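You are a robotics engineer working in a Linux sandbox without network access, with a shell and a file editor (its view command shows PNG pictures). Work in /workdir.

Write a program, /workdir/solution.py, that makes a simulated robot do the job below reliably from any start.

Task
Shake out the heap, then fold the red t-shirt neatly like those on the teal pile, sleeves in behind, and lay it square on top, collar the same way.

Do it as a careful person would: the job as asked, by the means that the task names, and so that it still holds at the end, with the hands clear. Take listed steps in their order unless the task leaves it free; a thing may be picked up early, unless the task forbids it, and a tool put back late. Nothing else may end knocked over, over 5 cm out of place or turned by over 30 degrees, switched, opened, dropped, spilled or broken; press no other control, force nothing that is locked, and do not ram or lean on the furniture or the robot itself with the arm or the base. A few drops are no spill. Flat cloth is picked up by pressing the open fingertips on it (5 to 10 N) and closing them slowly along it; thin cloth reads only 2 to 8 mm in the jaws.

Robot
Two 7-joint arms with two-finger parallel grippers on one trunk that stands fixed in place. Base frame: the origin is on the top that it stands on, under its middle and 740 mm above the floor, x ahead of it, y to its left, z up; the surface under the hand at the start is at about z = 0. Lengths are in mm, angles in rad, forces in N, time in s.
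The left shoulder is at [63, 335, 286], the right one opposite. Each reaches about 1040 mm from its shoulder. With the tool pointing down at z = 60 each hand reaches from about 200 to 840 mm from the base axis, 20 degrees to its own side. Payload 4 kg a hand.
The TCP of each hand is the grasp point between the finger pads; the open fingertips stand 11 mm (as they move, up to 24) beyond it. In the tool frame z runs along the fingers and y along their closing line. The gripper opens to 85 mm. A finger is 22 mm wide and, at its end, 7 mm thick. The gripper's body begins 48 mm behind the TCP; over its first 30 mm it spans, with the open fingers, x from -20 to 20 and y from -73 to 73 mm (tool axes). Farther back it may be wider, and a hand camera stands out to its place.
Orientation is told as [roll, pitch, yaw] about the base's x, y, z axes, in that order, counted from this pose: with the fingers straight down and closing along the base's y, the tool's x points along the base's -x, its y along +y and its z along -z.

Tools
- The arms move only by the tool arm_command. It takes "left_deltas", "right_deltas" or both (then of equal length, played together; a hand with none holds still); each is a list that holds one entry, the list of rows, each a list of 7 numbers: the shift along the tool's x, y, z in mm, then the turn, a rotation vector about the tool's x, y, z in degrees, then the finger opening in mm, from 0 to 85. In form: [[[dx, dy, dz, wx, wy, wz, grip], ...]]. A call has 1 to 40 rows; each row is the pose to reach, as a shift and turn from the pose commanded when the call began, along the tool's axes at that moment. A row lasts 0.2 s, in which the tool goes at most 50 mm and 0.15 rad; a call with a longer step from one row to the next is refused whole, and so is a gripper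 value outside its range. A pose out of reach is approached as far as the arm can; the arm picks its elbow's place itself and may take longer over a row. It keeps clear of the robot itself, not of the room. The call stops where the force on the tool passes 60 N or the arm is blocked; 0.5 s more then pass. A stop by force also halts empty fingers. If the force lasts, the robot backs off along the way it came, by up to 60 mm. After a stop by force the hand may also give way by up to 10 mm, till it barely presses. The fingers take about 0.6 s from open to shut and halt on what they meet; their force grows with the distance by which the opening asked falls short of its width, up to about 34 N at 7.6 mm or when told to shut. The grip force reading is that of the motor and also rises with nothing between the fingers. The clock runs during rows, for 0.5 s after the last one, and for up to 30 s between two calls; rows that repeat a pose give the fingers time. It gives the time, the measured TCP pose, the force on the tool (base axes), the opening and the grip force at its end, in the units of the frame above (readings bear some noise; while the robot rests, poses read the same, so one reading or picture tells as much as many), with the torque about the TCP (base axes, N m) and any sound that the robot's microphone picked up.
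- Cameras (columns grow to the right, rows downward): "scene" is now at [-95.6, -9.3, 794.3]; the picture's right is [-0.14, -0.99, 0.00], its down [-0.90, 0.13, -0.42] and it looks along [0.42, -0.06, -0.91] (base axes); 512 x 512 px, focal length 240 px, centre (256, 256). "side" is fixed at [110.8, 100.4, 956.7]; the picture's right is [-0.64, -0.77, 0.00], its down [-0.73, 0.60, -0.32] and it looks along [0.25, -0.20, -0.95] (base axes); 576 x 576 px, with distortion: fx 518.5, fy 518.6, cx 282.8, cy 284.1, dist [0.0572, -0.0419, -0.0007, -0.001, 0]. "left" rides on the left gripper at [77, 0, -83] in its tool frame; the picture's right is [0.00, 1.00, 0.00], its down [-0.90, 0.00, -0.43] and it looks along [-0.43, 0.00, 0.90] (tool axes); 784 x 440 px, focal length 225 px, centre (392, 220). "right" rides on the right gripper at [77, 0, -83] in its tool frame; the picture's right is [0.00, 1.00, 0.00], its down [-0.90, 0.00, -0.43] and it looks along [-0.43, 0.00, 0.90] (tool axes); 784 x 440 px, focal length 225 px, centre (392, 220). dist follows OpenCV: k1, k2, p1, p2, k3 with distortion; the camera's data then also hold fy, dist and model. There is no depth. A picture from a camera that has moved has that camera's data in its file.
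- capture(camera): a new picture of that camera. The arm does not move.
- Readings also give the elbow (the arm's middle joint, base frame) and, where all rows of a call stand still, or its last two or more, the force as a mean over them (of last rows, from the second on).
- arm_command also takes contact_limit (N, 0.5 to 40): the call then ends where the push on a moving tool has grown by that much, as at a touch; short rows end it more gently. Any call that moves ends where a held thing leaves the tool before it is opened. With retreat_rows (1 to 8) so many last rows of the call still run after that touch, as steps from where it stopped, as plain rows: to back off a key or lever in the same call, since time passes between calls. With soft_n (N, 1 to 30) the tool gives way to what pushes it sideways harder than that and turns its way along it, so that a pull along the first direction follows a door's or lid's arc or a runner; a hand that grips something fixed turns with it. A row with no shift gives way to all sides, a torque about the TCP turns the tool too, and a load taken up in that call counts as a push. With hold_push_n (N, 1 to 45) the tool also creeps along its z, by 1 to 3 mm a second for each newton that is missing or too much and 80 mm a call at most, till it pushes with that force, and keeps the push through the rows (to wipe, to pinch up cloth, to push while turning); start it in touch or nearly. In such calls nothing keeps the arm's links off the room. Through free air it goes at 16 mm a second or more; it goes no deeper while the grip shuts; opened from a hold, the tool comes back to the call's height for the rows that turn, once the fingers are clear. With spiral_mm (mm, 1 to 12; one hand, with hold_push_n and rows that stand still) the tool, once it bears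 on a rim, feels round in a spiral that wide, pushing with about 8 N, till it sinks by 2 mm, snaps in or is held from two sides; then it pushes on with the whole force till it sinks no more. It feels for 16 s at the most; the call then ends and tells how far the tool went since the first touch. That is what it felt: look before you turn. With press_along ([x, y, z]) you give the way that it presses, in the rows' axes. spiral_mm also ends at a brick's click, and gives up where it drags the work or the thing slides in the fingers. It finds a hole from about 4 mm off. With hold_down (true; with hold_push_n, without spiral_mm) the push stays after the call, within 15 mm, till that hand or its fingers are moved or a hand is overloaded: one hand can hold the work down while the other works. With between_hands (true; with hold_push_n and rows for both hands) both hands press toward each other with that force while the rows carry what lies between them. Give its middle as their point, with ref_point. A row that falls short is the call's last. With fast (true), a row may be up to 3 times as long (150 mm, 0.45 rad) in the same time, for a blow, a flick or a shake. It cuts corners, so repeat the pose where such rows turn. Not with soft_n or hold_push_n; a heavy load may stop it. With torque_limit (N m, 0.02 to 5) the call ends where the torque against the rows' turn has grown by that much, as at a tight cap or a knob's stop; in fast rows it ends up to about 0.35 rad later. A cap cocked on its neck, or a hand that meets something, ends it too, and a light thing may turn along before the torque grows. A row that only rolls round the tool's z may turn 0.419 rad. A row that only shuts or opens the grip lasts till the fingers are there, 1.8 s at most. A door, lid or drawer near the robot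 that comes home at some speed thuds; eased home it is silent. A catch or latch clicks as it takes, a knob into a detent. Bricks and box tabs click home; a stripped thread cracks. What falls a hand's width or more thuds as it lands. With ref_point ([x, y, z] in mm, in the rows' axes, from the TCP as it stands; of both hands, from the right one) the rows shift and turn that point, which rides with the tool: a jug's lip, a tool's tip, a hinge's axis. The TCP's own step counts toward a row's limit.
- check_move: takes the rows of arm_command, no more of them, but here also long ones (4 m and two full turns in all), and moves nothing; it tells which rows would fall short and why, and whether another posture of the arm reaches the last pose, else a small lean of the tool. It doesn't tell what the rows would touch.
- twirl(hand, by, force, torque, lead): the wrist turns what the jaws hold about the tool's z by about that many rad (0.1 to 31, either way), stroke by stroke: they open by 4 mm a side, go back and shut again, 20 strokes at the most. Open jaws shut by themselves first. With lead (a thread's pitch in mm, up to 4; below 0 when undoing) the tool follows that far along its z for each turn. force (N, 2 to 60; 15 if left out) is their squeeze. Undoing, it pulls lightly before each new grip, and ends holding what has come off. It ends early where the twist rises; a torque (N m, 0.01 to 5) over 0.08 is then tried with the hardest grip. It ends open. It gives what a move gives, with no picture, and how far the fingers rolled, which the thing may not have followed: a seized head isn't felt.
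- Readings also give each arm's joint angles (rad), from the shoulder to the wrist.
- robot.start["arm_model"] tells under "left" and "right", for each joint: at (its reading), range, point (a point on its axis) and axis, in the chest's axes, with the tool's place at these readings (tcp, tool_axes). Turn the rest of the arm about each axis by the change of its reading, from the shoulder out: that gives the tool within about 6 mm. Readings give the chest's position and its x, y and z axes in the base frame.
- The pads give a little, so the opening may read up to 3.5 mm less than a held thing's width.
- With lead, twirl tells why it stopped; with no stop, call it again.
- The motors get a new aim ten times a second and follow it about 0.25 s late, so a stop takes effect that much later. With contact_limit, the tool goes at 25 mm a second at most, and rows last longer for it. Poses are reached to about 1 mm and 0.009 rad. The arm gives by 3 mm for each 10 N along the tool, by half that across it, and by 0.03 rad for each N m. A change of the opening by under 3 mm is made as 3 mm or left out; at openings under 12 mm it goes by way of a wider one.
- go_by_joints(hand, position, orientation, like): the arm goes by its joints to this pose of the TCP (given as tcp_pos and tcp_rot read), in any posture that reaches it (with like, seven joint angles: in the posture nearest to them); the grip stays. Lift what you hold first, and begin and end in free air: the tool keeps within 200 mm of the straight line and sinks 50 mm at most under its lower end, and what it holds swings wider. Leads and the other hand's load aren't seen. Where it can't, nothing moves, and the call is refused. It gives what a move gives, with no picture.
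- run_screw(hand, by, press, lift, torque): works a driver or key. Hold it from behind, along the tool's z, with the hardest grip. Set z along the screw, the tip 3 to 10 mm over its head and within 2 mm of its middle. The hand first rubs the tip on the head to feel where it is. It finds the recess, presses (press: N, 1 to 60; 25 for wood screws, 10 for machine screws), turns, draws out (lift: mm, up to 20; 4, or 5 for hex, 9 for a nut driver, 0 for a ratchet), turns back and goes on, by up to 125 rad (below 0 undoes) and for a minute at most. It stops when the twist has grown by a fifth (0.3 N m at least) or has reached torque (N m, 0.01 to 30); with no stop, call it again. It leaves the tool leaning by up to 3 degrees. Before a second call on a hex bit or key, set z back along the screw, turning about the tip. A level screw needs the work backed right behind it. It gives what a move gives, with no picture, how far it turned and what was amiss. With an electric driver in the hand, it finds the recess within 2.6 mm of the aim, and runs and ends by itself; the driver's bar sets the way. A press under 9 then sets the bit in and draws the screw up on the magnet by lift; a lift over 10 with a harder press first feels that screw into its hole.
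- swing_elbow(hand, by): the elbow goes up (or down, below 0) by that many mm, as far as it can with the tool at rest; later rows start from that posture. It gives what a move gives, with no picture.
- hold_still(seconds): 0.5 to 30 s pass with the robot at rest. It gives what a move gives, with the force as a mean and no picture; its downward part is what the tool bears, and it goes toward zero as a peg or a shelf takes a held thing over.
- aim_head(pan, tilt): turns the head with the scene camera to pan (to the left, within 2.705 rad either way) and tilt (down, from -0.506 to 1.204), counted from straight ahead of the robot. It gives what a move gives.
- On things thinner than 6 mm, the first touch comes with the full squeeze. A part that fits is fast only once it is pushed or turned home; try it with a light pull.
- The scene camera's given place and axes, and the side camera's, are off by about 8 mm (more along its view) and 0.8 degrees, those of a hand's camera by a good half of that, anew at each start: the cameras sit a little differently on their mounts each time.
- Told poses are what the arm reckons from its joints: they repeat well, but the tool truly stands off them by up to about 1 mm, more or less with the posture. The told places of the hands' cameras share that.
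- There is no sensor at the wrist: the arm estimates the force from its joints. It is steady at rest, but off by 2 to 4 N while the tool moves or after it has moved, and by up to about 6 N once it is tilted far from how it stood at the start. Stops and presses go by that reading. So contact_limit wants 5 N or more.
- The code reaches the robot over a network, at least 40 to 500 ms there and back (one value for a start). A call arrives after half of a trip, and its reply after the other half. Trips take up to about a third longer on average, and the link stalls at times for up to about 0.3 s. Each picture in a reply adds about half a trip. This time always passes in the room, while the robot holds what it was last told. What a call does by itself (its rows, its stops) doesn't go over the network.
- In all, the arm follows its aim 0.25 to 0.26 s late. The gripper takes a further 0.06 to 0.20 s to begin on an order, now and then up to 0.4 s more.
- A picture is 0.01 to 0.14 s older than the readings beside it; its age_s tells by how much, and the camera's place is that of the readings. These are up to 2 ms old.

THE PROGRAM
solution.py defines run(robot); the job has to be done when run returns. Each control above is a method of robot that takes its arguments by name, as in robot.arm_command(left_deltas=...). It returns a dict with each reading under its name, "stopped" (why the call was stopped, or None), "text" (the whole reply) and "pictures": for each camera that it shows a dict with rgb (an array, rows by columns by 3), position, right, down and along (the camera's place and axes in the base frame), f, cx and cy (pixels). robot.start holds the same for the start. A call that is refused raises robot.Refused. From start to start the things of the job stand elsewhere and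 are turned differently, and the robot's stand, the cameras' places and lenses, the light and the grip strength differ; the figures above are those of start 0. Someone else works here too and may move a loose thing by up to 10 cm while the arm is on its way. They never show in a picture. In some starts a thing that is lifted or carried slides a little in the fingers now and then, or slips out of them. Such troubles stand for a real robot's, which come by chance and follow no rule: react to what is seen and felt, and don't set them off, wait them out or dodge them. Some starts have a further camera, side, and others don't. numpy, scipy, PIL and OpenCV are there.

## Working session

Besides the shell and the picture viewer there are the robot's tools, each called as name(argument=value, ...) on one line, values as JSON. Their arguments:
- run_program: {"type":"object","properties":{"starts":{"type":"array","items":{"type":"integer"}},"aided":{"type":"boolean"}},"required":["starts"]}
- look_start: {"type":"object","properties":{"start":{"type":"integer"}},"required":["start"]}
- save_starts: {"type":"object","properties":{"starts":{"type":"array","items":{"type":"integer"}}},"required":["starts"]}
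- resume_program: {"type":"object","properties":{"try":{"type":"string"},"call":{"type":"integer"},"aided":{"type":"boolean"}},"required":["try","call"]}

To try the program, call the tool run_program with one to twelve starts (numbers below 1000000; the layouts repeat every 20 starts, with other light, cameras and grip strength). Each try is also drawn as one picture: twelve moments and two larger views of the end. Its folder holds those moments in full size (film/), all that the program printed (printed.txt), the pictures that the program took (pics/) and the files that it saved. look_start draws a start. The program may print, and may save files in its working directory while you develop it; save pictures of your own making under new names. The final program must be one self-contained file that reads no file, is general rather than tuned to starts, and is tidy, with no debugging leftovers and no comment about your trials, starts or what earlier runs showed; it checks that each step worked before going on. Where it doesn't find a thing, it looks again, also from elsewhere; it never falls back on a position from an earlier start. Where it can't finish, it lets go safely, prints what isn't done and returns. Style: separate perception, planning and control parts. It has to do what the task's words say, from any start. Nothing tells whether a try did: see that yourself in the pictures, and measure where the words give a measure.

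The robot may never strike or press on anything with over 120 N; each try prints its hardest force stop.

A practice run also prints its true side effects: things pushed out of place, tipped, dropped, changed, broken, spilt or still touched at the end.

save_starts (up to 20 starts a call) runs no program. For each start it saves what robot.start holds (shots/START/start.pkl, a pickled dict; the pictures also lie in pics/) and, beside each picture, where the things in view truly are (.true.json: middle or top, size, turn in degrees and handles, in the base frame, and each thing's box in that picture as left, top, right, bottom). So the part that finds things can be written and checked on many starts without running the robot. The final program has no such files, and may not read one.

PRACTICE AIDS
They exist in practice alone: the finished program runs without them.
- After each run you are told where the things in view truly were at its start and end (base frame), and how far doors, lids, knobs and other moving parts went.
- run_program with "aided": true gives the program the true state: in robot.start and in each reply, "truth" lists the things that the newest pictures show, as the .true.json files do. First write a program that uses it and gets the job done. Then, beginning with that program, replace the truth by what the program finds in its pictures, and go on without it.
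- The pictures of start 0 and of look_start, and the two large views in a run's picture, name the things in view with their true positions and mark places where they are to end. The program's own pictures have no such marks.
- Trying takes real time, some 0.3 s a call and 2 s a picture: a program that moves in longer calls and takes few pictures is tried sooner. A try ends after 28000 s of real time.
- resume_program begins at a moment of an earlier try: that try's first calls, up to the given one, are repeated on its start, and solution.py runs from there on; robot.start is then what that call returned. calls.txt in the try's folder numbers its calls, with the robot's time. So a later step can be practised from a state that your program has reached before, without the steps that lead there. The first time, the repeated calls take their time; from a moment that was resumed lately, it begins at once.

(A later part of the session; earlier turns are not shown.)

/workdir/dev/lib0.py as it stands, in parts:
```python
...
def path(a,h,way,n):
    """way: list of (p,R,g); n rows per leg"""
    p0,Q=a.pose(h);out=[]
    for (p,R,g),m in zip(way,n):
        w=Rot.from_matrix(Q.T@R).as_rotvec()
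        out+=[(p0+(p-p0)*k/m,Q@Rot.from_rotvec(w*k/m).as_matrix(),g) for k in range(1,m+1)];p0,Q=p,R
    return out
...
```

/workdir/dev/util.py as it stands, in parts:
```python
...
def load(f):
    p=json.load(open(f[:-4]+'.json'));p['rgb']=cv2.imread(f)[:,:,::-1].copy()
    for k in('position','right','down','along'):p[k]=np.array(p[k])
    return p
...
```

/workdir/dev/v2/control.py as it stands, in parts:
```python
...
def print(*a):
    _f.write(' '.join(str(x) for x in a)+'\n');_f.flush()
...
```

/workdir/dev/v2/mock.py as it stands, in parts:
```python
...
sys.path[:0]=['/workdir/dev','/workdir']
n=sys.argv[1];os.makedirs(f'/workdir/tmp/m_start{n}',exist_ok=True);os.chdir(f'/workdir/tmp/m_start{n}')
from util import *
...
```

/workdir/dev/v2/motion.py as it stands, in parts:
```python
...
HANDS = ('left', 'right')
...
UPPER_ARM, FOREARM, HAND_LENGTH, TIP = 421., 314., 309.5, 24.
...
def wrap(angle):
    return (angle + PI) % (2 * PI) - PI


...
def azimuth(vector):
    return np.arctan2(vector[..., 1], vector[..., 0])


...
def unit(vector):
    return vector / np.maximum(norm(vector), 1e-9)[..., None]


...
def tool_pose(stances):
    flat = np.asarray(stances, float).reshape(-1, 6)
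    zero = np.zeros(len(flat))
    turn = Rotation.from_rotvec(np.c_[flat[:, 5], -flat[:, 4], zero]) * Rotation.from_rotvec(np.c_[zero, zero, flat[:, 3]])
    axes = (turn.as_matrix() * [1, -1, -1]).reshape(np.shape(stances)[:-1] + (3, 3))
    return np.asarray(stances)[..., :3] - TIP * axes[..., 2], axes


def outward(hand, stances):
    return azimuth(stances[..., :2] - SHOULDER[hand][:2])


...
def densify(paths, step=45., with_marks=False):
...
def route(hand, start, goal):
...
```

```bash
cd /workdir; cat runs/007_start0/solution.py; python3 - <<'E'
import pickle,numpy as np
s=pickle.load(open('shots/0/start.pkl','rb'))
for h in('left','right'):
    m=s['arm_model'][h]
    for k in m: print(h,k,m[k])
p=pickle.load(open('runs/007_start0/probe.pkl','rb'));print(len(p));print(p[0]);print(p[5])
E
```

```text
import sys; sys.path.insert(0,'/workdir/dev')
from lib0 import *
import pickle
def run(robot):
    a=A(robot);rng=np.random.default_rng(start_no())
    a.joints('left',v(400,250,200),tool(-.2))
    a.joints('right',v(400,-250,200),tool(.2))
    out=[]
    for i in range(150):
        c=v(rng.uniform(120,600),rng.uniform(-400,400));th=rng.uniform(-1.7,1.7);d=rng.uniform(40,200)
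        if i%3==0: c=v(rng.uniform(0,250),rng.uniform(-200,200))
        z=rng.choice([25,25,150,400]);P={}
        for h,s in(('left',1),('right',-1)):
            p=c+s*d*v(-np.sin(th),np.cos(th))
            R=tool(out_az(h,p)+rng.uniform(-1.6,1.6),rng.choice([0,0,.4]),out_az(h,p))
            P[h]=path(a,h,[(v(*p,z),R,35)],[30])
        if i%3==0: P.pop(rng.choice(['left','right']))
        arg={}
        for h,pa in P.items():
            p0,Q=a.pose(h)
            arg[h+'_deltas']=[[[*map(float,Q.T@(p-p0)),*map(float,np.degrees(Rot.from_matrix(Q.T@R).as_rotvec())),float(g)] for p,R,g in pa]]
        t0=time.time();r=robot.check_move(**arg)
        out.append((P,r['text'],time.time()-t0))
    pickle.dump((out,{k:x for k,x in a.st.items() if k!='pictures'}),open('probe.pkl','wb'))
left at [0.49794, 0.67125, -0.16354, 0.86359, 0.1014, 1.61268, 2.51868]
left range [[-3.05433, 3.05433], [-2.19911, 2.19911], [-3.05433, 3.05433], [0.03491, 2.53073], [-3.05433, 3.05433], [-2.04204, 2.04204], [-3.05433, 3.05433]]
left point [[60.0, 330.0, -128.3], [62.6, 334.7, 0.0], [180.6, 277.8, 164.8], [291.8, 210.2, 330.2], [457.3, 83.7, 339.6], [543.2, 21.9, 344.1], [543.2, 21.7, 176.7]]
left axis [[0.0, 0.0, -1.0], [0.4776, 0.8786, 0.0], [0.5464, -0.297, 0.7831], [0.5832, 0.806, -0.1012], [0.812, -0.5822, 0.0423], [0.5827, 0.8127, -0.0001], [0.0003, -0.0004, -1.0]]
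left slides [False, False, False, False, False, False, False]
left tcp [543.2, 21.7, 34.6]
left tool_axes [[-1.0, -0.0009, -0.0003], [-0.0009, 1.0, -0.0004], [0.0003, -0.0004, -1.0]]
right at [0.30264, 0.3646, 0.78854, 1.6736, -0.27279, 1.21684, -2.59321]
right range [[-3.05433, 3.05433], [-2.19911, 2.19911], [-3.05433, 3.05433], [0.03491, 2.53073], [-3.05433, 3.05433], [-2.04204, 2.04204], [-3.05433, 3.05433]]
right point [[60.0, -330.0, -128.3], [61.6, -335.1, 0.0], [135.1, -318.9, 196.6], [209.4, -290.9, 391.5], [379.0, -387.4, 317.8], [463.9, -439.0, 281.2], [464.1, -439.0, 113.7]]
right axis [[0.0, 0.0, 1.0], [-0.2981, 0.9545, 0.0], [-0.3404, -0.1063, -0.9343], [0.4225, 0.8703, -0.253], [-0.8006, 0.4892, 0.3459], [0.5213, 0.8534, -0.0002], [-0.0005, 0.0005, 1.0]]
right slides [False, False, False, False, False, False, False]
right tcp [464.1, -439.0, -28.3]
right tool_axes [[-1.0, 0.0, -0.0005], [0.0, 1.0, -0.0005], [0.0005, -0.0005, -1.0]]
2
[({'left': [(array([394.86532679, 247.28110671, 198.43      ]), array([[ 0.98080008, -0.19501007,  0.00151215],
       [-0.19500641, -0.98079932, -0.00227825],
       [ 0.00192739,  0.00193963, -0.99999626]]), 35), (array([389.73065358, 244.46221342, 196.76      ]), array([[ 0.98201462, -0.18879918,  0.0014671 ],
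       [-0.18879576, -0.98201392, -0.00219527],
       [ 0.00185517,  0.0018788 , -0.99999651]]), 35), (array([384.59598037, 241.64332012, 195.09      ]), array([[ 0.98318984, -0.18258073,  0.00142152],
       [-0.18257755, -0.98318919, -0.00211257],
       [ 0.00178334,  0.00181752, -0.99999676]]), 35), (array([379.46130716, 238.82442683, 193.42      ]), array([[ 0.98432567, -0.17635497,  0.00137543],
       [-0.17635203, -0.98432507, -0.00203017],
       [ 0.0017119 ,  0.00175578, -0.99999699]]), 35), (array([374.32663395, 236.00553354, 191.75      ]), array([[ 0.98542209, -0.17012216,  0.00132881],
       [-0.17011943, -0.98542153, -0.00194805],
       [ 0.00164084,  0.0016936 , -0.99999722]]), 35), (array([369.19196074, 233.18664025, 190.08      ]), array([[ 0.98647903, -0.16388253,  0.00128167],
       [-0.16388002, -0.98647851, -0.00186624],
       [ 0.00157019,  0.00163096, -0.99999744]]), 35), (array([364.05728753, 230.36774696, 188.41      ]), array([[ 0.98749646, -0.15763634,  0.00123402],
       [-0.15763404, -0.98749599, -0.00178472],
       [ 0.00149993,  0.00156788, -0.99999765]]), 35), (array([358.92261432, 227.54885366, 186.74      ]), array([[ 0.98847434, -0.15138384,  0.00118585],
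       [-0.15138173, -0.98847391, -0.00170351],
       [ 0.00143007,  0.00150436, -0.99999785]]), 35), (array([353.78794111, 224.72996037, 185.07      ]), array([[ 0.98941263, -0.14512529,  0.00113717],
       [-0.14512336, -0.98941224, -0.00162261],
       [ 0.00136061,  0.0014404 , -0.99999804]]), 35), (array([348.6532679 , 221.91106708, 183.4       ]), array([[ 0.9903113 , -0.13886092,  0.00108798],
       [-0.13885917, -0.99031094, -0.00154201],
       [ 0.00129156,  0.00137599, -0.99999822]]), 35), (array([343.51859469, 219.09217379, 181.73      ]), array([[ 0.99117029, -0.13259099,  0.00103828],
       [-0.13258942, -0.99116997, -0.00146173],
       [ 0.00122292,  0.00131116, -0.99999839]]), 35), (array([338.38392148, 216.2732805 , 180.06      ]), array([[ 9.91989592e-01, -1.26315764e-01,  9.88068460e-04],
       [-1.26314350e-01, -9.91989302e-01, -1.38175974e-03],
       [ 1.15469138e-03,  1.24588406e-03, -9.99998557e-01]]), 35), (array([333.24924827, 213.4543872 , 178.39      ]), array([[ 9.92769160e-01, -1.20035477e-01,  9.37355177e-04],
       [-1.20034216e-01, -9.92768901e-01, -1.30211215e-03],
       [ 1.08687672e-03,  1.18018209e-03, -9.99998713e-01]]), 35), (array([328.11457506, 210.63549391, 176.72      ]), array([[ 9.93508965e-01, -1.13750386e-01,  8.86138861e-04],
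       [-1.13749269e-01, -9.93508736e-01, -1.22278707e-03],
       [ 1.01947920e-03,  1.11405227e-03, -9.99998860e-01]]), 35), (array([322.97990185, 207.81660062, 175.05      ]), array([[ 9.94208978e-01, -1.07460743e-01,  8.34421562e-04],
       [-1.07459761e-01, -9.94208777e-01, -1.14378768e-03],
       [ 9.52501515e-04,  1.04749724e-03, -9.99998998e-01]]), 35), (array([317.84522864, 204.99770733, 173.38      ]), array([[ 9.94869171e-01, -1.01166800e-01,  7.82205352e-04],
       [-1.01165945e-01, -9.94868995e-01, -1.06511716e-03],
       [ 8.85946348e-04,  9.80519681e-04, -9.99999127e-01]]), 35), (array([312.71055543, 202.17881404, 171.71      ]), array([[ 9.95489516e-01, -9.48688089e-02,  7.29492324e-04],
       [-9.48680713e-02, -9.95489365e-01, -9.86778644e-04],
       [ 8.19816365e-04,  9.13122265e-04, -9.99999247e-01]]), 35), (array([307.57588222, 199.35992075, 170.04      ]), array([[ 9.96069990e-01, -8.85670219e-02,  6.76284589e-04],
       [-8.85663934e-02, -9.96069861e-01, -9.08775278e-04],
       [ 7.54114217e-04,  8.45307695e-04, -9.99999358e-01]]), 35), (array([302.44120901, 196.54102745, 168.37      ]), array([[ 9.96610569e-01, -8.22616916e-02,  6.22584278e-04],
       [-8.22611634e-02, -9.96610461e-01, -8.31110184e-04],
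       [ 6.88842534e-04,  7.77078686e-04, -9.99999461e-01]]), 35), (array([297.3065358 , 193.72213416, 166.7       ]), array([[ 9.97111232e-01, -7.59530704e-02,  5.68393542e-04],
       [-7.59526339e-02, -9.97111142e-01, -7.53786474e-04],
       [ 6.24003931e-04,  7.08437973e-04, -9.99999554e-01]]), 35), (array([292.17186259, 190.90324087, 165.03      ]), array([[ 9.97571957e-01, -6.96414112e-02,  5.13714552e-04],
       [-6.96410576e-02, -9.97571885e-01, -6.76807246e-04],
       [ 5.59601006e-04,  6.39388305e-04, -9.99999639e-01]]), 35), (array([287.03718938, 188.08434758, 163.36      ]), array([[ 9.97992728e-01, -6.33269667e-02,  4.58549499e-04],
       [-6.33266873e-02, -9.97992671e-01, -6.00175583e-04],
       [ 4.95636338e-04,  5.69932447e-04, -9.99999715e-01]]), 35), (array([281.90251618, 185.26545429, 161.69      ]), array([[ 9.98373527e-01, -5.70099899e-02,  4.02900591e-04],
       [-5.70097760e-02, -9.98373483e-01, -5.23894554e-04],
       [ 4.32112490e-04,  5.00073182e-04, -9.99999782e-01]]), 35), (array([276.76784297, 182.44656099, 160.02      ]), array([[ 9.98714338e-01, -5.06907339e-02,  3.46770059e-04],
       [-5.06905767e-02, -9.98714306e-01, -4.47967216e-04],
       [ 3.69032006e-04,  4.29813308e-04, -9.99999840e-01]]), 35), (array([271.63316976, 179.6276677 , 158.35      ]), array([[ 9.99015149e-01, -4.43694517e-02,  2.90160151e-04],
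       [-4.43693426e-02, -9.99015126e-01, -3.72396610e-04],
       [ 3.06397413e-04,  3.59155640e-04, -9.99999889e-01]]), 35), (array([266.49849655, 176.80877441, 156.68      ]), array([[ 9.99275947e-01, -3.80463966e-02,  2.33073134e-04],
       [-3.80463268e-02, -9.99275932e-01, -2.97185763e-04],
       [ 2.44211220e-04,  2.88103008e-04, -9.99999929e-01]]), 35), (array([261.36382334, 173.98988112, 155.01      ]), array([[ 9.99496721e-01, -3.17218219e-02,  1.75511295e-04],
       [-3.17217826e-02, -9.99496713e-01, -2.22337687e-04],
       [ 1.82475919e-04,  2.16658258e-04, -9.99999960e-01]]), 35), (array([256.22915013, 171.17098783, 153.34      ]), array([[ 9.99677463e-01, -2.53959809e-02,  1.17476940e-04],
       [-2.53959634e-02, -9.99677460e-01, -1.47855381e-04],
       [ 1.21193981e-04,  1.44824253e-04, -9.99999982e-01]]), 35), (array([251.09447692, 168.35209453, 151.67      ]), array([[ 9.99818166e-01, -1.90691270e-02,  5.89723938e-05],
       [-1.90691226e-02, -9.99818165e-01, -7.37418295e-05],
       [ 6.03678629e-05,  7.26038689e-05, -9.99999996e-01]]), 35), (array([245.95980371, 165.53320124, 150.        ]), array([[ 9.99918824e-01, -1.27415137e-02, -3.76289169e-19],
       [-1.27415137e-02, -9.99918824e-01, -2.81158828e-19],
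       [-1.32768724e-19, -3.11860585e-19, -1.00000000e+00]]), 35)]}, 'every row is in reach', 0.6530559062957764), ({'left': [(array([402.30250125, 229.02962363, 206.76333333]), array([[ 9.65034559e-01, -2.61583132e-01,  1.68096821e-02],
       [-2.61543806e-01, -9.65180949e-01, -4.53573004e-03],
       [ 1.74108554e-02, -1.93319939e-05, -9.99848419e-01]]), 35), (array([404.60500251, 207.95924726, 213.42666667]), array([[ 0.94657327, -0.32090775,  0.0318944 ],
       [-0.32083047, -0.94710573, -0.00765105],
       [ 0.03266265, -0.00299042, -0.99946196]]), 35), (array([406.90750376, 186.88887089, 220.09      ]), array([[ 0.9242379 , -0.37894435,  0.04674913],
       [-0.37882671, -0.92539373, -0.01169473],
       [ 0.047693  , -0.0069011 , -0.9988382 ]]), 35), (array([409.21000502, 165.81849451, 226.75333333]), array([[ 0.8981198 , -0.43545553,  0.0613131 ],
       [-0.43529531, -0.90013375, -0.01665024],
       [ 0.06244043, -0.0117354 , -0.9979797 ]]), 35), (array([411.51250627, 144.74811814, 233.41666667]), array([[ 0.86832581, -0.49021015,  0.07552674],
       [-0.4900053 , -0.8714291 , -0.02249729],
       [ 0.0768446 , -0.01747352, -0.99688996]]), 35), (array([413.81500753, 123.67774177, 240.08      ]), array([[ 0.83497779, -0.54298425,  0.08933192],
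       [-0.54273288, -0.83939721, -0.02921198],
       [ 0.09084661, -0.02409201, -0.99557344]]), 35), (array([416.11750878, 102.6073654 , 246.74333333]), array([[ 0.79821215, -0.59356194,  0.10267217],
       [-0.59326238, -0.8041691 , -0.03676684],
       [ 0.10438919, -0.03156379, -0.99403552]]), 35), (array([418.42001004,  81.53698903, 253.40666667]), array([[ 0.75817928, -0.64173637,  0.11549292],
       [-0.64138713, -0.76588886, -0.04513097],
       [ 0.11741693, -0.0398583 , -0.99228251]]), 35), (array([420.72251129,  60.46661266, 260.07      ]), array([[ 0.71504291, -0.68731047,  0.12774173],
       [-0.68691027, -0.72471307, -0.05427016],
       [ 0.12987655, -0.04894161, -0.99032156]]), 35), (array([423.02501255,  39.39623629, 266.73333333]), array([[ 0.6689795 , -0.73009784,  0.1393685 ],
       [-0.7296456 , -0.68081015, -0.06414701],
       [ 0.14171708, -0.05877657, -0.98816071]]), 35), (array([425.3275138 ,  18.32585991, 273.39666667]), array([[ 0.62017746, -0.76992345,  0.15032566],
       [-0.76941831, -0.63435969, -0.07472114],
       [ 0.1528901 , -0.06932295, -0.98580878]]), 35), (array([427.63001506,  -2.74451646, 280.06      ]), array([[ 0.5688364 , -0.80662441,  0.16056841],
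       [-0.80606573, -0.58555167, -0.0859493 ],
       [ 0.1633499 , -0.0805376 , -0.9832754 ]]), 35), (array([429.93251631, -23.81489283, 286.72333333]), array([[ 0.51516633, -0.84005059,  0.17005484],
       [-0.83943795, -0.53458575, -0.09778554],
       [ 0.1730537 , -0.09237467, -0.98057092]]), 35), (array([432.23501757, -44.8852692 , 293.38666667]), array([[ 0.45938679, -0.87006528,  0.17874616],
       [-0.86939846, -0.48167039, -0.11018147],
       [ 0.1819618 , -0.10478573, -0.97770643]]), 35), (array([434.53751882, -65.95564557, 300.05      ]), array([[ 0.40172592, -0.8965457 ,  0.18660681],
       [-0.89582472, -0.42702203, -0.12308637],
       [ 0.19003777, -0.11772001, -0.97469362]]), 35), (array([436.84002008, -87.02602194, 306.71333333]), array([[ 0.34241958, -0.91938353,  0.19360464],
       [-0.91860864, -0.37086421, -0.13644746],
       [ 0.19724858, -0.13112461, -0.97154482]]), 35), (array([ 439.14252133, -108.09639831,  313.37666667]), array([[ 0.28171035, -0.93848537,  0.19971102],
       [-0.93765702, -0.31342662, -0.1502101 ],
       [ 0.20356473, -0.1449447 , -0.96827291]]), 35), (array([ 441.44502259, -129.16677469,  320.04      ]), array([[ 0.21984656, -0.95377307,  0.20490098],
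       [-0.95289194, -0.25494422, -0.16431797],
       [ 0.20896038, -0.15912375, -0.96489129]]), 35), (array([ 443.74752384, -150.23715106,  326.70333333]), array([[ 0.15708125, -0.96518412,  0.20915329],
       [-0.96425109, -0.19565621, -0.17871339],
       [ 0.21341346, -0.17360376, -0.96141376]]), 35), (array([ 446.0500251 , -171.30752743,  333.36666667]), array([[ 0.09367115, -0.97267182,  0.21245055],
       [-0.97168802, -0.1358051 , -0.19333746],
       [ 0.21690577, -0.18832551, -0.95785458]]), 35), (array([ 448.35252635, -192.3779038 ,  340.03      ]), array([[ 0.02987564, -0.97620556,  0.21477929],
       [-0.97517229, -0.0756357 , -0.20813038],
       [ 0.21942301, -0.20322878, -0.95422828]]), 35), (array([ 450.65502761, -213.44828017,  346.69333333]), array([[-0.03404435, -0.97577088,  0.21612997],
       [-0.97468965, -0.01539413, -0.22303162],
       [ 0.22095489, -0.21825261, -0.9505497 ]]), 35), (array([ 452.95752886, -234.51865654,  353.35666667]), array([[-0.09782736, -0.97136956,  0.21649707],
       [-0.97024209,  0.04467321, -0.23798024],
       [ 0.22149515, -0.23333554, -0.94683389]]), 35), (array([ 455.26003012, -255.58903291,  360.02      ]), array([[-0.16121248, -0.9630196 ,  0.21587908],
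       [-0.96184779,  0.10432061, -0.2529151 ],
       [ 0.22104156, -0.24841589, -0.94309606]]), 35), (array([ 457.56253137, -276.65940929,  366.68333333]), array([[-0.22394047, -0.95075516,  0.21427854],
       [-0.94954108,  0.1633041 , -0.2677751 ],
       [ 0.219596  , -0.26343196, -0.93935148]]), 35), (array([ 459.86503263, -297.72978566,  373.34666667]), array([[-0.28575473, -0.9346264 ,  0.211702  ],
       [-0.93337231,  0.22138241, -0.28249947],
       [ 0.21716436, -0.27832234, -0.93561547]]), 35), (array([ 462.16753388, -318.80016203,  380.01      ]), array([[-0.34640242, -0.91469929,  0.20815998],
< truncated lines 153-14908 >
...-89.95123478, 158.33333333]), array([[ 9.30013326e-01,  3.67525660e-01,  3.20028427e-04],
       [ 3.67525649e-01, -9.30013381e-01,  9.53158381e-05],
       [ 3.32661735e-04,  2.89736556e-05, -9.99999944e-01]]), 35), (array([421.44577824, -83.55328417, 156.66666667]), array([[ 9.27436536e-01,  3.73980488e-01,  2.55760846e-04],
       [ 3.73980481e-01, -9.27436571e-01,  7.71433075e-05],
       [ 2.66052054e-04,  2.41040423e-05, -9.99999964e-01]]), 35), (array([422.27061586, -77.15533356, 155.        ]), array([[ 9.24814943e-01,  3.80417251e-01,  1.91621118e-04],
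       [ 3.80417247e-01, -9.24814962e-01,  5.85245482e-05],
       [ 1.99477824e-04,  1.87716013e-05, -9.99999980e-01]]), 35), (array([423.09545348, -70.75738295, 153.33333333]), array([[ 9.22148672e-01,  3.86835638e-01,  1.27612340e-04],
       [ 3.86835636e-01, -9.22148681e-01,  3.94604597e-05],
       [ 1.32942263e-04,  1.29765902e-05, -9.99999991e-01]]), 35), (array([423.92029111, -64.35943234, 151.66666667]), array([[ 9.19437853e-01,  3.93235338e-01,  6.37376056e-05],
       [ 3.93235337e-01, -9.19437855e-01,  1.99519628e-05],
       [ 6.64485842e-05,  6.71928903e-06, -9.99999998e-01]]), 35), (array([424.74512873, -57.96148174, 150.        ]), array([[ 9.16682616e-01,  3.99616042e-01,  2.14729181e-19],
       [ 3.99616042e-01, -9.16682616e-01, -6.31294854e-20],
       [ 2.92535488e-19,  1.04500224e-19, -1.00000000e+00]]), 35)]}, 'every row is in reach', 0.24587464332580566), ({'left': [(array([399.91739878, 240.90216489, 198.43      ]), array([[ 0.98518849, -0.17138246,  0.00563003],
       [-0.17127893, -0.98510127, -0.01546036],
       [ 0.00819578,  0.01426706, -0.99986463]]), 35), (array([399.83479755, 231.70432977, 196.76      ]), array([[ 0.98989444, -0.14144616,  0.0100987 ],
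       [-0.141112  , -0.98958544, -0.02842639],
       [ 0.01401433,  0.02671408, -0.99954487]]), 35), (array([399.75219633, 222.50649466, 195.09      ]), array([[ 0.99365886, -0.11143755,  0.01495771],
       [-0.110742  , -0.99299297, -0.04124518],
       [ 0.01944917,  0.0393272 , -0.99903709]]), 35), (array([399.6695951 , 213.30865954, 193.42      ]), array([[ 0.99647757, -0.08139004,  0.02020166],
       [-0.08020273, -0.99532007, -0.05390247],
       [ 0.02449424,  0.05209237, -0.99834183]]), 35), (array([399.58699388, 204.11082443, 191.75      ]), array([[ 0.99834743, -0.05133705,  0.02582471],
       [-0.04952816, -0.99656415, -0.06638417],
       [ 0.02914395,  0.06499541, -0.99745989]]), 35), (array([399.50439265, 194.91298931, 190.08      ]), array([[ 0.99926635, -0.02131202,  0.03182061],
       [-0.01875243, -0.99672382, -0.07867638],
       [ 0.03339311,  0.07802195, -0.99639223]]), 35), (array([399.42179143, 185.7151542 , 188.41      ]), array([[ 0.99923332,  0.00865162,  0.03818267],
       [ 0.01209021, -0.99579891, -0.09076545],
       [ 0.037237  ,  0.09115749, -0.99514005]]), 35), (array([399.3391902 , 176.51731909, 186.74      ]), array([[ 0.99824837,  0.03852056,  0.04490383],
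       [ 0.04296546, -0.99379044, -0.1026379 ],
       [ 0.04067133,  0.10438743, -0.99370474]]), 35), (array([399.25658898, 167.31948397, 185.07      ]), array([[ 0.9963126 ,  0.06826154,  0.0519766 ],
       [ 0.07383894, -0.99070065, -0.11428054],
       [ 0.04369229,  0.11769703, -0.9920879 ]]), 35), (array([399.17398775, 158.12164886, 183.4       ]), array([[ 0.99342816,  0.09784147,  0.05939312],
       [ 0.1046763 , -0.98653297, -0.1256804 ],
       [ 0.04629652,  0.1310715 , -0.99029132]]), 35), (array([399.09138653, 148.92381374, 181.73      ]), array([[ 0.98959826,  0.12722744,  0.06714513],
       [ 0.13544325, -0.98129206, -0.1368248 ],
       [ 0.04848111,  0.14449594, -0.98831701]]), 35), (array([399.0087853 , 139.72597863, 180.06      ]), array([[ 0.98482716,  0.15638676,  0.075224  ],
       [ 0.16610553, -0.97498373, -0.14770135],
       [ 0.05024365,  0.15795542, -0.98616716]]), 35), (array([398.92618408, 130.52814351, 178.39      ]), array([[ 0.97912017,  0.18528697,  0.08362075],
       [ 0.19662902, -0.967615  , -0.15829793],
       [ 0.05158215,  0.17143496, -0.98384416]]), 35), (array([398.84358286, 121.3303084 , 176.72      ]), array([[ 0.97248365,  0.21389592,  0.09232604],
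       [ 0.22697978, -0.95919408, -0.16860276],
       [ 0.05249515,  0.18491957, -0.98135061]]), 35), (array([398.76098163, 112.13247329, 175.05      ]), array([[ 0.96492497,  0.24218176,  0.10133017],
       [ 0.25712401, -0.94973034, -0.17860437],
       [ 0.05298161,  0.19839423, -0.97868927]]), 35), (array([398.67838041, 102.93463817, 173.38      ]), array([[ 0.95645254,  0.27011304,  0.11062312],
       [ 0.28702819, -0.93923431, -0.18829163],
       [ 0.05304101,  0.21184396, -0.9758631 ]]), 35), (array([398.59577918,  93.73680306, 171.71      ]), array([[ 0.94707581,  0.29765867,  0.12019456],
       [ 0.31665903, -0.92771766, -0.19765376],
       [ 0.05267326,  0.22525379, -0.97287525]]), 35), (array([398.51317796,  84.53896794, 170.04      ]), array([[ 0.93680519,  0.32478799,  0.13003384],
       [ 0.34598357, -0.91519321, -0.20668035],
       [ 0.05187879,  0.2386088 , -0.96972905]]), 35), (array([398.43057673,  75.34113283, 168.37      ]), array([[ 0.92565212,  0.35147083,  0.14013001],
       [ 0.37496917, -0.90167489, -0.21536135],
       [ 0.05065848,  0.25189412, -0.966428  ]]), 35), (array([398.34797551,  66.14329771, 166.7       ]), array([[ 0.913629  ,  0.37767748,  0.15047183],
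       [ 0.40358358, -0.88717776, -0.2236871 ],
       [ 0.04901368,  0.26509498, -0.96297576]]), 35), (array([398.26537428,  56.9454626 , 165.03      ]), array([[ 0.90074922,  0.40337879,  0.16104779],
       [ 0.43179497, -0.87171793, -0.23164833],
       [ 0.04694622,  0.27819668, -0.95937618]]), 35), (array([398.18277306,  47.74762749, 163.36      ]), array([[ 0.88702711,  0.42854617,  0.17184613],
       [ 0.45957193, -0.85531262, -0.2392362 ],
       [ 0.04445841,  0.29118465, -0.95563327]]), 35), (array([398.10017183,  38.54979237, 161.69      ]), array([[ 0.87247793,  0.4531516 ,  0.18285484],
       [ 0.48688357, -0.83798008, -0.24644225],
       [ 0.04155301,  0.30404444, -0.95175119]]), 35), (array([398.01757061,  29.35195726, 160.02      ]), array([[ 0.85711788,  0.4771677 ,  0.19406165],
       [ 0.51369948, -0.81973959, -0.25325846],
       [ 0.03823326,  0.31676173, -0.94773426]]), 35), (array([397.93496938,  20.15412214, 158.35      ]), array([[ 0.84096405,  0.50056776,  0.20545411],
       [ 0.53998984, -0.80061145, -0.25967726],
       [ 0.03450285,  0.32932237, -0.94358695]]), 35), (array([397.85236816,  10.95628703, 156.68      ]), array([[ 0.8240344 ,  0.52332573,  0.21701954],
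       [ 0.56572539, -0.78061695, -0.2656915 ],
       [ 0.03036593,  0.3417124 , -0.93931387]]), 35), (array([397.76976693,   1.75845191, 155.01      ]), array([[ 0.80634779,  0.5454163 ,  0.22874506],
       [ 0.59087748, -0.75977832, -0.27129448],
       [ 0.0258271 ,  0.35391801, -0.93491978]]), 35), (array([397.68716571,  -7.4393832 , 153.34      ]), array([[ 0.78792389,  0.56681488,  0.24061763],
       [ 0.61541815, -0.73811877, -0.27647998],
       [ 0.02089142,  0.36592563, -0.93040958]]), 35), (array([397.60456449, -16.63721831, 151.67      ]), array([[ 0.7687832 ,  0.58749766,  0.25262403],
       [ 0.63932007, -0.7156624 , -0.28124222],
       [ 0.01556438,  0.37772191, -0.92578827]]), 35), (array([397.52196326, -25.83505343, 150.        ]), array([[ 0.74894701,  0.60744162,  0.26475092],
       [ 0.66255665, -0.69243418, -0.2855759 ],
       [ 0.0098519 ,  0.3892937 , -0.92106099]]), 35)], 'right': [(array([ 398.42273562, -245.14701085,  198.33333333]), array([[ 9.86014891e-01,  1.66646333e-01,  1.90623109e-03],
       [ 1.66645955e-01, -9.86016733e-01,  3.56751590e-04],
       [ 1.93902710e-03, -3.40966799e-05, -9.99998120e-01]]), 35), (array([ 396.84547124, -240.3940217 ,  196.66666667]), array([[ 9.91264361e-01,  1.31876979e-01,  1.85179418e-03],
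       [ 1.31876624e-01, -9.91266088e-01,  3.12971008e-04],
       [ 1.87689445e-03, -6.60286406e-05, -9.99998236e-01]]), 35), (array([ 395.26820685, -235.64103255,  195.        ]), array([[ 9.95288163e-01,  9.69445613e-02,  1.79585169e-03],
       [ 9.69442294e-02, -9.95289778e-01,  2.71131384e-04],
       [ 1.81367754e-03, -9.57563993e-05, -9.99998351e-01]]), 35), (array([ 393.69094247, -230.8880434 ,  193.33333333]), array([[ 9.98081321e-01,  6.18922735e-02,  1.73847277e-03],
       [ 6.18919641e-02, -9.98082828e-01,  2.31284454e-04],
       [ 1.74945454e-03, -1.23243199e-04, -9.99998462e-01]]), 35), (array([ 392.11367809, -226.13505425,  191.66666667]), array([[ 9.99640383e-01,  2.67634566e-02,  1.67972839e-03],
       [ 2.67631690e-02, -9.99641784e-01,  1.93479485e-04],
       [ 1.68430486e-03, -1.48455052e-04, -9.99998571e-01]]), 35), (array([ 390.53641371, -221.38206509,  190.        ]), array([[ 9.99963421e-01, -8.39845380e-03,  1.61969117e-03],
       [-8.39872023e-03, -9.99964718e-01,  1.57763223e-04],
       [ 1.61830906e-03, -1.71360785e-04, -9.99998676e-01]]), 35), (array([ 388.95914932, -216.62907594,  188.33333333]), array([[ 9.99050034e-01, -4.35499811e-02,  1.55843536e-03],
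       [-4.35502270e-02, -9.99051231e-01,  1.24179830e-04],
       [ 1.55154873e-03, -1.91932077e-04, -9.99998778e-01]]), 35), (array([ 387.38188494, -211.87608679,  186.66666667]), array([[ 9.96901353e-01, -7.86476617e-02,  1.49603668e-03],
       [-7.86478877e-02, -9.96902453e-01,  9.27708305e-05],
       [ 1.48410642e-03, -2.10143491e-04, -9.99998877e-01]]), 35), (array([ 385.80462056, -207.12309764,  185.        ]), array([[ 9.93520034e-01, -1.13648098e-01,  1.43257229e-03],
       [-1.13648305e-01, -9.93521041e-01,  6.35750607e-05],
       [ 1.41606553e-03, -2.25972510e-04, -9.99998972e-01]]), 35), (array([ 384.22735618, -202.37010849,  183.33333333]), array([[ 9.88910258e-01, -1.48508014e-01,  1.36812068e-03],
       [-1.48508202e-01, -9.88911175e-01,  3.66286203e-05],
       [ 1.34751018e-03, -2.39399561e-04, -9.99999063e-01]]), 35), (array([ 382.65009179, -197.61711934,  181.66666667]), array([[ 9.83077725e-01, -1.83184305e-01,  1.30276152e-03],
       [-1.83184476e-01, -9.83078556e-01,  1.19648279e-05],
       [ 1.27852514e-03, -2.50408042e-04, -9.99999151e-01]]), 35), (array([ 381.07282741, -192.86413019,  180.        ]), array([[ 9.76029647e-01, -2.17634096e-01,  1.23657563e-03],
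       [-2.17634250e-01, -9.76030396e-01, -1.03858208e-05],
       [ 1.20919571e-03, -2.58984342e-04, -9.99999235e-01]]), 35), (array([ 379.49556303, -188.11114104,  178.33333333]), array([[ 9.67774738e-01, -2.51814791e-01,  1.16964486e-03],
       [-2.51814929e-01, -9.67775408e-01, -3.03956897e-05],
       [ 1.13960761e-03, -2.65117856e-04, -9.99999316e-01]]), 35), (array([ 377.91829865, -183.35815189,  176.66666667]), array([[ 9.58323205e-01, -2.85684126e-01,  1.10205195e-03],
       [-2.85684249e-01, -9.58323801e-01, -4.80400373e-05],
       [ 1.06984689e-03, -2.68801001e-04, -9.99999392e-01]]), 35), (array([ 376.34103427, -178.60516274,  175.        ]), array([[ 9.47686735e-01, -3.19200224e-01,  1.03388049e-03],
       [-3.19200332e-01, -9.47687261e-01, -6.32970469e-05],
       [ 9.99999797e-04, -2.70029222e-04, -9.99999464e-01]]), 35), (array([ 374.76376988, -173.85217358,  173.33333333]), array([[ 9.35878480e-01, -3.52321641e-01,  9.65214758e-04],
       [-3.52321735e-01, -9.35878939e-01, -7.61478538e-05],
       [ 9.30152700e-04, -2.68801001e-04, -9.99999531e-01]]), 35), (array([ 373.1865055 , -169.09918443,  171.66666667]), array([[ 9.22913040e-01, -3.85007425e-01,  8.96139669e-04],
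       [-3.85007507e-01, -9.22913437e-01, -8.65765682e-05],
       [ 8.60391964e-04, -2.65117856e-04, -9.99999595e-01]]), 35), (array([ 371.60924112, -164.34619528,  170.        ]), array([[ 9.08806446e-01, -4.17217161e-01,  8.26740629e-04],
       [-4.17217231e-01, -9.08806785e-01, -9.45702954e-05],
       [ 7.90803843e-04, -2.58984342e-04, -9.99999654e-01]]), 35), (array([ 370.03197674, -159.59320613,  168.33333333]), array([[ 8.93576141e-01, -4.48911023e-01,  7.57103446e-04],
       [-4.48911082e-01, -8.93576427e-01, -1.00119152e-04],
       [ 7.21474383e-04, -2.50408042e-04, -9.99999708e-01]]), 35), (array([ 368.45471235, -154.84021698,  166.66666667]), array([[ 8.77240957e-01, -4.80049822e-01,  6.87314225e-04],
       [-4.80049870e-01, -8.77241193e-01, -1.03216275e-04],
       [ 6.52489306e-04, -2.39399561e-04, -9.99999758e-01]]), 35), (array([ 366.87744797, -150.08722783,  165.        ]), array([[ 8.59821091e-01, -5.10595055e-01,  6.17459259e-04],
       [-5.10595095e-01, -8.59821283e-01, -1.03857838e-04],
       [ 5.83933911e-04, -2.25972510e-04, -9.99999804e-01]]), 35), (array([ 365.30018359, -145.33423868,  163.33333333]), array([[ 8.41338083e-01, -5.40508956e-01,  5.47624920e-04],
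       [-5.40508987e-01, -8.41338234e-01, -1.02043045e-04],
       [ 5.15892963e-04, -2.10143491e-04, -9.99999845e-01]]), 35), (array([ 363.72291921, -140.58124953,  161.66666667]), array([[ 8.21814785e-01, -5.69754535e-01,  4.77897557e-04],
       [-5.69754559e-01, -8.21814902e-01, -9.77741415e-05],
       [ 4.48450595e-04, -1.91932077e-04, -9.99999881e-01]]), 35), (array([ 362.14565483, -135.82826038,  160.        ]), array([[ 8.01275340e-01, -5.98295632e-01,  4.08363386e-04],
       [-5.98295650e-01, -8.01275425e-01, -9.10564052e-05],
       [ 3.81690195e-04, -1.71360785e-04, -9.99999912e-01]]), 35), (array([ 360.56839044, -131.07527123,  158.33333333]), array([[ 7.79745141e-01, -6.26096957e-01,  3.39108382e-04],
       [-6.26096969e-01, -7.79745201e-01, -8.18981426e-05],
       [ 3.15694312e-04, -1.48455052e-04, -9.99999939e-01]]), 35), (array([ 358.99112606, -126.32228207,  156.66666667]), array([[ 7.57250812e-01, -6.53124134e-01,  2.70218179e-04],
       [-6.53124142e-01, -7.57250850e-01, -7.03106775e-05],
       [ 2.50544546e-04, -1.23243199e-04, -9.99999961e-01]]), 35), (array([ 357.41386168, -121.56929292,  155.        ]), array([[ 7.33820165e-01, -6.79343745e-01,  2.01777955e-04],
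       [-6.79343750e-01, -7.33820187e-01, -5.63083375e-05],
       [ 1.86321454e-04, -9.57563993e-05, -9.99999978e-01]]), 35), (array([ 355.8365973 , -116.81630377,  153.33333333]), array([[ 7.09482172e-01, -7.04723371e-01,  1.33872336e-04],
       [-7.04723373e-01, -7.09482182e-01, -3.99084361e-05],
       [ 1.23104445e-04, -6.60286406e-05, -9.99999990e-01]]), 35), (array([ 354.25933291, -112.06331462,  151.66666667]), array([[ 6.84266926e-01, -7.29231629e-01,  6.65852853e-05],
       [-7.29231630e-01, -6.84266928e-01, -2.11312511e-05],
       [ 6.09716853e-05, -3.40966799e-05, -9.99999998e-01]]), 35), (array([ 352.68206853, -107.31032547,  150.        ]), array([[ 6.58205605e-01, -7.52838218e-01, -4.36454937e-19],
       [-7.52838218e-01, -6.58205605e-01,  1.09033465e-19],
       [-4.47639570e-19,  1.96777954e-19, -1.00000000e+00]]), 35)]}, 'every row is in reach', 0.2483067512512207)]Traceback (most recent call last):
  File "<stdin>", line 6, in <module>
IndexError: tuple index out of range
```

```bash
cd /workdir; grep -h joints runs/010_start0/log.txt | cut -c1-120; cat > tmp/drift.py <<'E'
import sys,re,glob,pickle,ast;sys.path.insert(0,'/workdir/dev/v2')
from motion import *
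s=pickle.load(open('/workdir/shots/0/start.pkl','rb'));chest=np.array(s['chest position'])
def fk(h,q):
    m=s['arm_model'][h];points,spins=np.array(m['point'])+chest,unit(np.array(m['axis']))
    turn,shift,pl,w=np.eye(3),np.zeros(3),[],[]
    for p,sp,j in zip(points,spins,Rotation.from_rotvec(spins*(np.array(q)-m['at'])[:,None]).as_matrix()):
        pl.append(turn@p+shift);w.append(turn@sp);shift,turn=shift+turn@(p-j@p),turn@j
    return turn@(m['tcp']+chest)+shift,turn@np.array(m['tool_axes']).T,np.array(pl),np.array(w)
def st(h,q):
    tcp,axes,_,_=fk(h,q);f=axes[:,2];lean=unit(f[:2])*np.arccos(np.clip(-f[2],-1,1))
    yaw=azimuth(Rotation.from_rotvec([-lean[1],lean[0],0]).apply(axes[:,0]));now=np.r_[tcp+TIP*f,yaw,lean];now[3]=outward(h,now)+wrap(yaw-outward(h,now));return now
def sim(h,q,rows,k=0,rest=None,W=np.ones(7)):
    q=np.array(q,float)
    for tcp,ax in zip(*tool_pose(rows)):
        for it in range(3):
            r,R,pl,w=fk(h,q);e=np.r_[(tcp-r)/1000,Rotation.from_matrix(ax@R.T).as_rotvec()]
            J=np.vstack([np.cross(w,r-pl).T/1000,w.T]);Ji=(J*W).T@np.linalg.inv((J*W)@J.T+1e-6*np.eye(6))
            q=q+Ji@e
            if k and it==0: q=q+k*(np.eye(7)-Ji@J)@(rest-q)
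    return q
if __name__=='__main__':
  for n in range(20):
    t=pickle.load(open(f'/workdir/shots/{n}/start.pkl','rb'));print(n,np.round(t['left_joint angles'],1),np.round(t['right_joint angles'],1))
  for n in (0,17,7):
    L=open(f'/workdir/runs/010_start{n}/log.txt').read().split('\n');prev=None;t=pickle.load(open(f'/workdir/shots/{n}/start.pkl','rb'))
    for i,l in enumerate(L):
        if l.startswith('      q'):
            q=[ast.literal_eval(x) for x in re.findall(r'\[[^\]]*\]',l)]
            if 'travel' in L[i-1] and 'travel 1' in L[i-2] and '!' not in L[i+1]:
                for h,a,b in zip(HANDS,prev,q):
                    if np.abs(np.array(a)-b).max()>.2:
                        rows=densify({h:route(h,st(h,a),st(h,b))},30)[h]
                        print(n,h[0],'q3 %.2f -> %.2f'%(a[2],b[2]),'pinv %.2f'%sim(h,a,rows)[2],'rest %.2f'%sim(h,a,rows,.1,np.array(t[h+'_joint angles']))[2],'mid %.2f'%sim(h,a,rows,.1,np.array([0,0,0,1.28,0,0,0]))[2])
            prev=q
E
python3 tmp/drift.py
```

```text
#2 joints real 8.4 clk 9.2  l [470, 470, 234] F[0, 1, 2] w85.2/0.1 r [464, -439, 257] F[0, 0, 0] w85.2/0.0
#3 joints real 7.1 clk 15.0  l [470, 470, 234] F[-1, 1, 2] w85.2/0.0 r [300, -50, 324] F[1, -1, 0] w85.2/0.0
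0 [ 0.5  0.7 -0.2  0.9  0.1  1.6  2.5] [ 0.3  0.4  0.8  1.7 -0.3  1.2 -2.6]
1 [ 0.6  0.6  1.2  1.6 -0.6  1.3 -2.4] [ 0.1  0.4 -0.6  1.5  0.2  1.3  2.4]
2 [ 0.   0.6  0.7  1.4 -0.3  1.3 -2.5] [ 0.8  0.4 -0.   1.5  0.   1.3  2.3]
3 [ 0.5  0.2 -0.3  1.5  0.1  1.4  2.4] [ 0.6  0.4  1.1  1.6 -0.3  1.3 -2.6]
4 [ 0.2  0.4 -0.5  1.5  0.2  1.3  2.4] [-0.8  0.8 -1.6  1.7  0.8  1.5  2.3]
5 [ 0.3  0.5 -0.4  1.4  0.2  1.3  2.4] [-0.9  0.8 -1.6  1.7  0.8  1.5  2.3]
6 [ 0.4  0.5 -0.4  1.4  0.2  1.3  2.4] [ 0.5  0.3  0.9  1.7 -0.2  1.3 -2.7]
7 [ 0.2  0.6 -0.5  1.2  0.3  1.4  2.5] [ 0.5  0.4  1.   1.7 -0.4  1.3 -2.6]
8 [-0.3  0.5  0.5  1.5 -0.2  1.3 -2.4] [0.8 0.3 0.  1.4 0.  1.5 2.4]
9 [-0.3  0.3 -0.5  1.6  0.1  1.3  2.9] [ 0.2  0.4 -0.5  1.4  0.2  1.3  2.4]
10 [ 0.2  0.4 -0.5  1.4  0.2  1.3  2.4] [-0.9  0.7 -1.6  1.6  0.7  1.6  2.4]
11 [-0.3  0.5  0.5  1.4 -0.2  1.3 -2.3] [ 0.9  0.4  0.1  1.3 -0.   1.4  2.3]
12 [ 0.4  0.2 -0.3  1.5  0.1  1.4  2.4] [ 0.8  0.5  1.4  1.8 -0.5  1.3 -2.3]
13 [-0.6  0.4 -1.2  1.7  0.3  1.4  2.4] [-0.2  0.3 -0.8  1.5  0.2  1.4  2.5]
14 [ 0.7  0.4 -0.1  1.6  0.1  1.2  2.3] [ 1.9 -0.6  1.3  1.7  0.6  1.6  2.5]
15 [ 0.4  0.7 -0.4  0.8  0.2  1.7  2.5] [ 0.6  0.2  1.   1.7 -0.2  1.4 -2.7]
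16 [ 0.2  0.6 -0.6  1.1  0.3  1.5  2.5] [-0.9  0.8 -1.6  1.8  0.8  1.5  2.3]
17 [ 0.4  0.7 -0.3  0.8  0.2  1.7  2.5] [ 2.  -0.7  1.3  1.7  0.7  1.6  2.4]
18 [ 0.4  0.7 -0.3  1.   0.2  1.5  2.5] [ 0.4  0.5  1.1  1.4 -0.4  1.5 -2.5]
19 [ 0.2  0.4 -0.4  1.5  0.2  1.3  2.4] [ 1.9 -0.6  1.1  1.8  0.5  1.6  2.3]
0 r q3 -0.06 -> -0.10 pinv -0.11 rest -0.24 mid -0.23
0 l q3 0.03 -> 0.12 pinv 0.13 rest 0.81 mid 0.21
0 l q3 0.20 -> 0.22 pinv 0.26 rest 0.76 mid 0.14
0 r q3 -0.37 -> -0.25 pinv -0.26 rest -0.02 mid -0.12
0 l q3 0.22 -> -0.01 pinv 0.00 rest 0.48 mid -0.05
0 r q3 -0.25 -> 0.00 pinv -0.01 rest 0.07 mid 0.08
0 l q3 -0.41 -> -0.41 pinv -0.44 rest 0.73 mid 0.05
0 r q3 0.07 -> 0.20 pinv 0.22 rest 0.10 mid 0.01
0 l q3 -0.41 -> -0.47 pinv -0.46 rest 0.43 mid -0.07
0 r q3 0.20 -> 0.23 pinv 0.22 rest 0.02 mid 0.06
0 l q3 0.13 -> -0.08 pinv -0.22 rest 0.71 mid 0.09
0 r q3 0.86 -> 0.92 pinv 0.92 rest 0.30 mid 0.31
0 l q3 -0.08 -> -0.40 pinv -0.42 rest 0.21 mid -0.20
0 r q3 0.92 -> 0.43 pinv 0.44 rest -0.23 mid -0.16
0 l q3 0.40 -> 0.00 pinv -0.02 rest 0.87 mid 0.10
0 r q3 0.74 -> 1.52 pinv 1.57 rest 0.17 mid 0.10
0 l q3 0.00 -> -0.21 pinv -0.24 rest 0.29 mid -0.12
0 r q3 1.52 -> 0.42 pinv 0.46 rest -0.32 mid -0.32
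0 l q3 -0.55 -> -0.11 pinv -0.13 rest 0.72 mid 0.03
0 r q3 0.59 -> 1.27 pinv 1.28 rest 0.03 mid 0.04
17 r q3 0.02 -> -0.09 pinv -0.07 rest 0.80 mid -0.23
17 l q3 0.02 -> -0.33 pinv -0.34 rest 0.14 mid -0.26
17 l q3 -0.35 -> 0.05 pinv 0.03 rest 0.60 mid 0.12
17 r q3 -0.33 -> -0.23 pinv -0.24 rest 1.39 mid -0.13
17 l q3 0.05 -> -0.16 pinv -0.14 rest 0.35 mid -0.06
17 r q3 -0.23 -> 0.01 pinv 0.00 rest 1.29 mid 0.10
17 l q3 -0.23 -> -0.21 pinv -0.21 rest 0.63 mid 0.06
17 r q3 0.09 -> 0.26 pinv 0.25 rest 1.28 mid 0.01
17 l q3 -0.21 -> -0.59 pinv -0.57 rest 0.02 mid -0.35
17 r q3 0.26 -> 0.08 pinv 0.08 rest 0.86 mid -0.13
17 l q3 0.19 -> -0.17 pinv -0.36 rest 0.63 mid 0.11
17 r q3 0.59 -> 0.87 pinv 0.84 rest 1.41 mid 0.00
17 l q3 -0.17 -> -0.57 pinv -0.58 rest 0.05 mid -0.32
17 r q3 0.87 -> 0.39 pinv 0.38 rest 0.84 mid -0.17
17 l q3 -0.58 -> -0.14 pinv -0.15 rest 0.67 mid 0.13
17 r q3 0.45 -> 0.94 pinv 0.96 rest 1.44 mid -0.05
17 l q3 -0.14 -> -0.73 pinv -0.71 rest -0.14 mid -0.55
17 r q3 0.94 -> 0.17 pinv 0.18 rest 0.78 mid -0.25
17 l q3 -0.08 -> -0.02 pinv -0.03 rest 0.36 mid 0.08
17 r q3 0.04 -> 1.02 pinv 1.00 rest 1.38 mid 0.11
7 r q3 0.03 -> -0.08 pinv -0.06 rest -0.11 mid -0.23
7 l q3 0.04 -> 0.17 pinv 0.18 rest 0.64 mid 0.26
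7 l q3 0.26 -> 0.27 pinv 0.28 rest 0.42 mid 0.13
7 r q3 -0.26 -> -0.18 pinv -0.18 rest 0.21 mid -0.12
7 l q3 0.27 -> 0.01 pinv 0.03 rest 0.19 mid -0.05
7 r q3 -0.18 -> 0.04 pinv 0.03 rest 0.18 mid 0.10
7 l q3 -0.21 -> -0.20 pinv -0.20 rest 0.38 mid 0.06
7 r q3 0.15 -> 0.30 pinv 0.33 rest 0.29 mid 0.02
7 l q3 -0.20 -> -0.60 pinv -0.60 rest -0.14 mid -0.32
7 r q3 0.30 -> 0.07 pinv 0.05 rest -0.18 mid -0.21
7 l q3 0.41 -> 0.48 pinv 0.44 rest 0.40 mid 0.13
7 r q3 0.79 -> 1.07 pinv 1.10 rest 0.36 mid 0.05
7 l q3 0.48 -> 0.04 pinv 0.05 rest -0.03 mid -0.16
7 r q3 1.07 -> 0.48 pinv 0.49 rest -0.17 mid -0.21
7 l q3 0.42 -> 0.61 pinv 0.60 rest 0.55 mid 0.14
7 r q3 0.48 -> 1.58 pinv 1.66 rest 0.36 mid 0.10
7 l q3 -0.47 -> 0.32 pinv 0.36 rest 0.41 mid 0.08
7 r q3 0.60 -> 1.01 pinv 1.03 rest 0.28 mid 0.08
```

```bash
cd /workdir; cat > tmp/cal.py <<'E'
import sys;sys.path.insert(0,'/workdir/tmp')
from drift import *
D=[]
for n in (0,3,4,5):
    out,stt=pickle.load(open(f'/workdir/runs/007_start{n}/probe.pkl','rb'))
    for P,text,_ in out:
        Q={}
        for h in HANDS:
            q=np.array(stt[h+'_joint angles']);Q[h]=[]
            for i in range(30):
                if h in P:
                    tcp,ax,_=P[h][i]
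                    for it in range(2):
                        r,R,pl,w=fk(h,q);e=np.r_[(tcp-r)/1000,Rotation.from_matrix(ax@R.T).as_rotvec()]
                        J=np.vstack([np.cross(w,r-pl).T/1000,w.T]);q=q+J.T@np.linalg.solve(J@J.T+1e-5*np.eye(6),e)
                r,R,pl,w=fk(h,q);Q[h].append((q,r,R,pl))
        D.append((Q,text))
pickle.dump(D,open('/workdir/tmp/cal.pkl','wb'))
import collections
print(collections.Counter(re.sub(r'[-\d.]+','N',t)[:150] for _,t in D).most_common(12))
E
python3 tmp/cal.py | cut -c1-2500
```

```text
[('every row is in reach', 363), ('left hand would fall short: row N, N, N, N (row N: joint N at its end (N is at the shoulder); short by N mm and N rad; no clear posture reaches the la', 9), ('left hand would fall short: row N, N, N, N, N, N, N, N, N, N, N, N, N, N, N, N, N (row N: joint N at its end (N is at the shoulder); short by N mm and', 9), ('left hand would fall short: row N, N, N, N, N, N, N, N, N, N, N, N, N, N, N, N, N, N (row N: joint N at its end (N is at the shoulder); short by N mm ', 9), ('right hand would fall short: row N, N, N, N, N, N, N, N, N, N, N, N, N, N, N, N (row N: joint N at its end (N is at the shoulder); short by N mm and N', 9), ('left hand would fall short: row N, N, N (row N: joint N at its end (N is at the shoulder); short by N mm and N rad; no clear posture reaches the last ', 8), ('left hand would fall short: row N, N (row N: joint N at its end (N is at the shoulder); short by N mm and N rad; no clear posture reaches the last pos', 8), ('left hand would fall short: row N (row N: joint N at its end (N is at the shoulder); short by N mm and N rad; no clear posture reaches the last pose f', 7), ('right hand would fall short: row N, N, N (row N: joint N at its end (N is at the shoulder); short by N mm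 and N rad; no clear posture reaches the last', 7), ('left hand would fall short: row N, N, N, N, N, N, N, N, N, N, N, N (row N: joint N at its end (N is at the shoulder); short by N mm and N rad; no clea', 7), ('right hand would fall short: row N, N (row N: joint N at its end (N is at the shoulder); short by N mm and N rad; no clear posture reaches the last po', 6), ('left hand would fall short: row N, N, N, N, N, N, N, N, N, N, N, N, N, N, N (row N: joint N at its end (N is at the shoulder); short by N mm and N rad', 6)]
```

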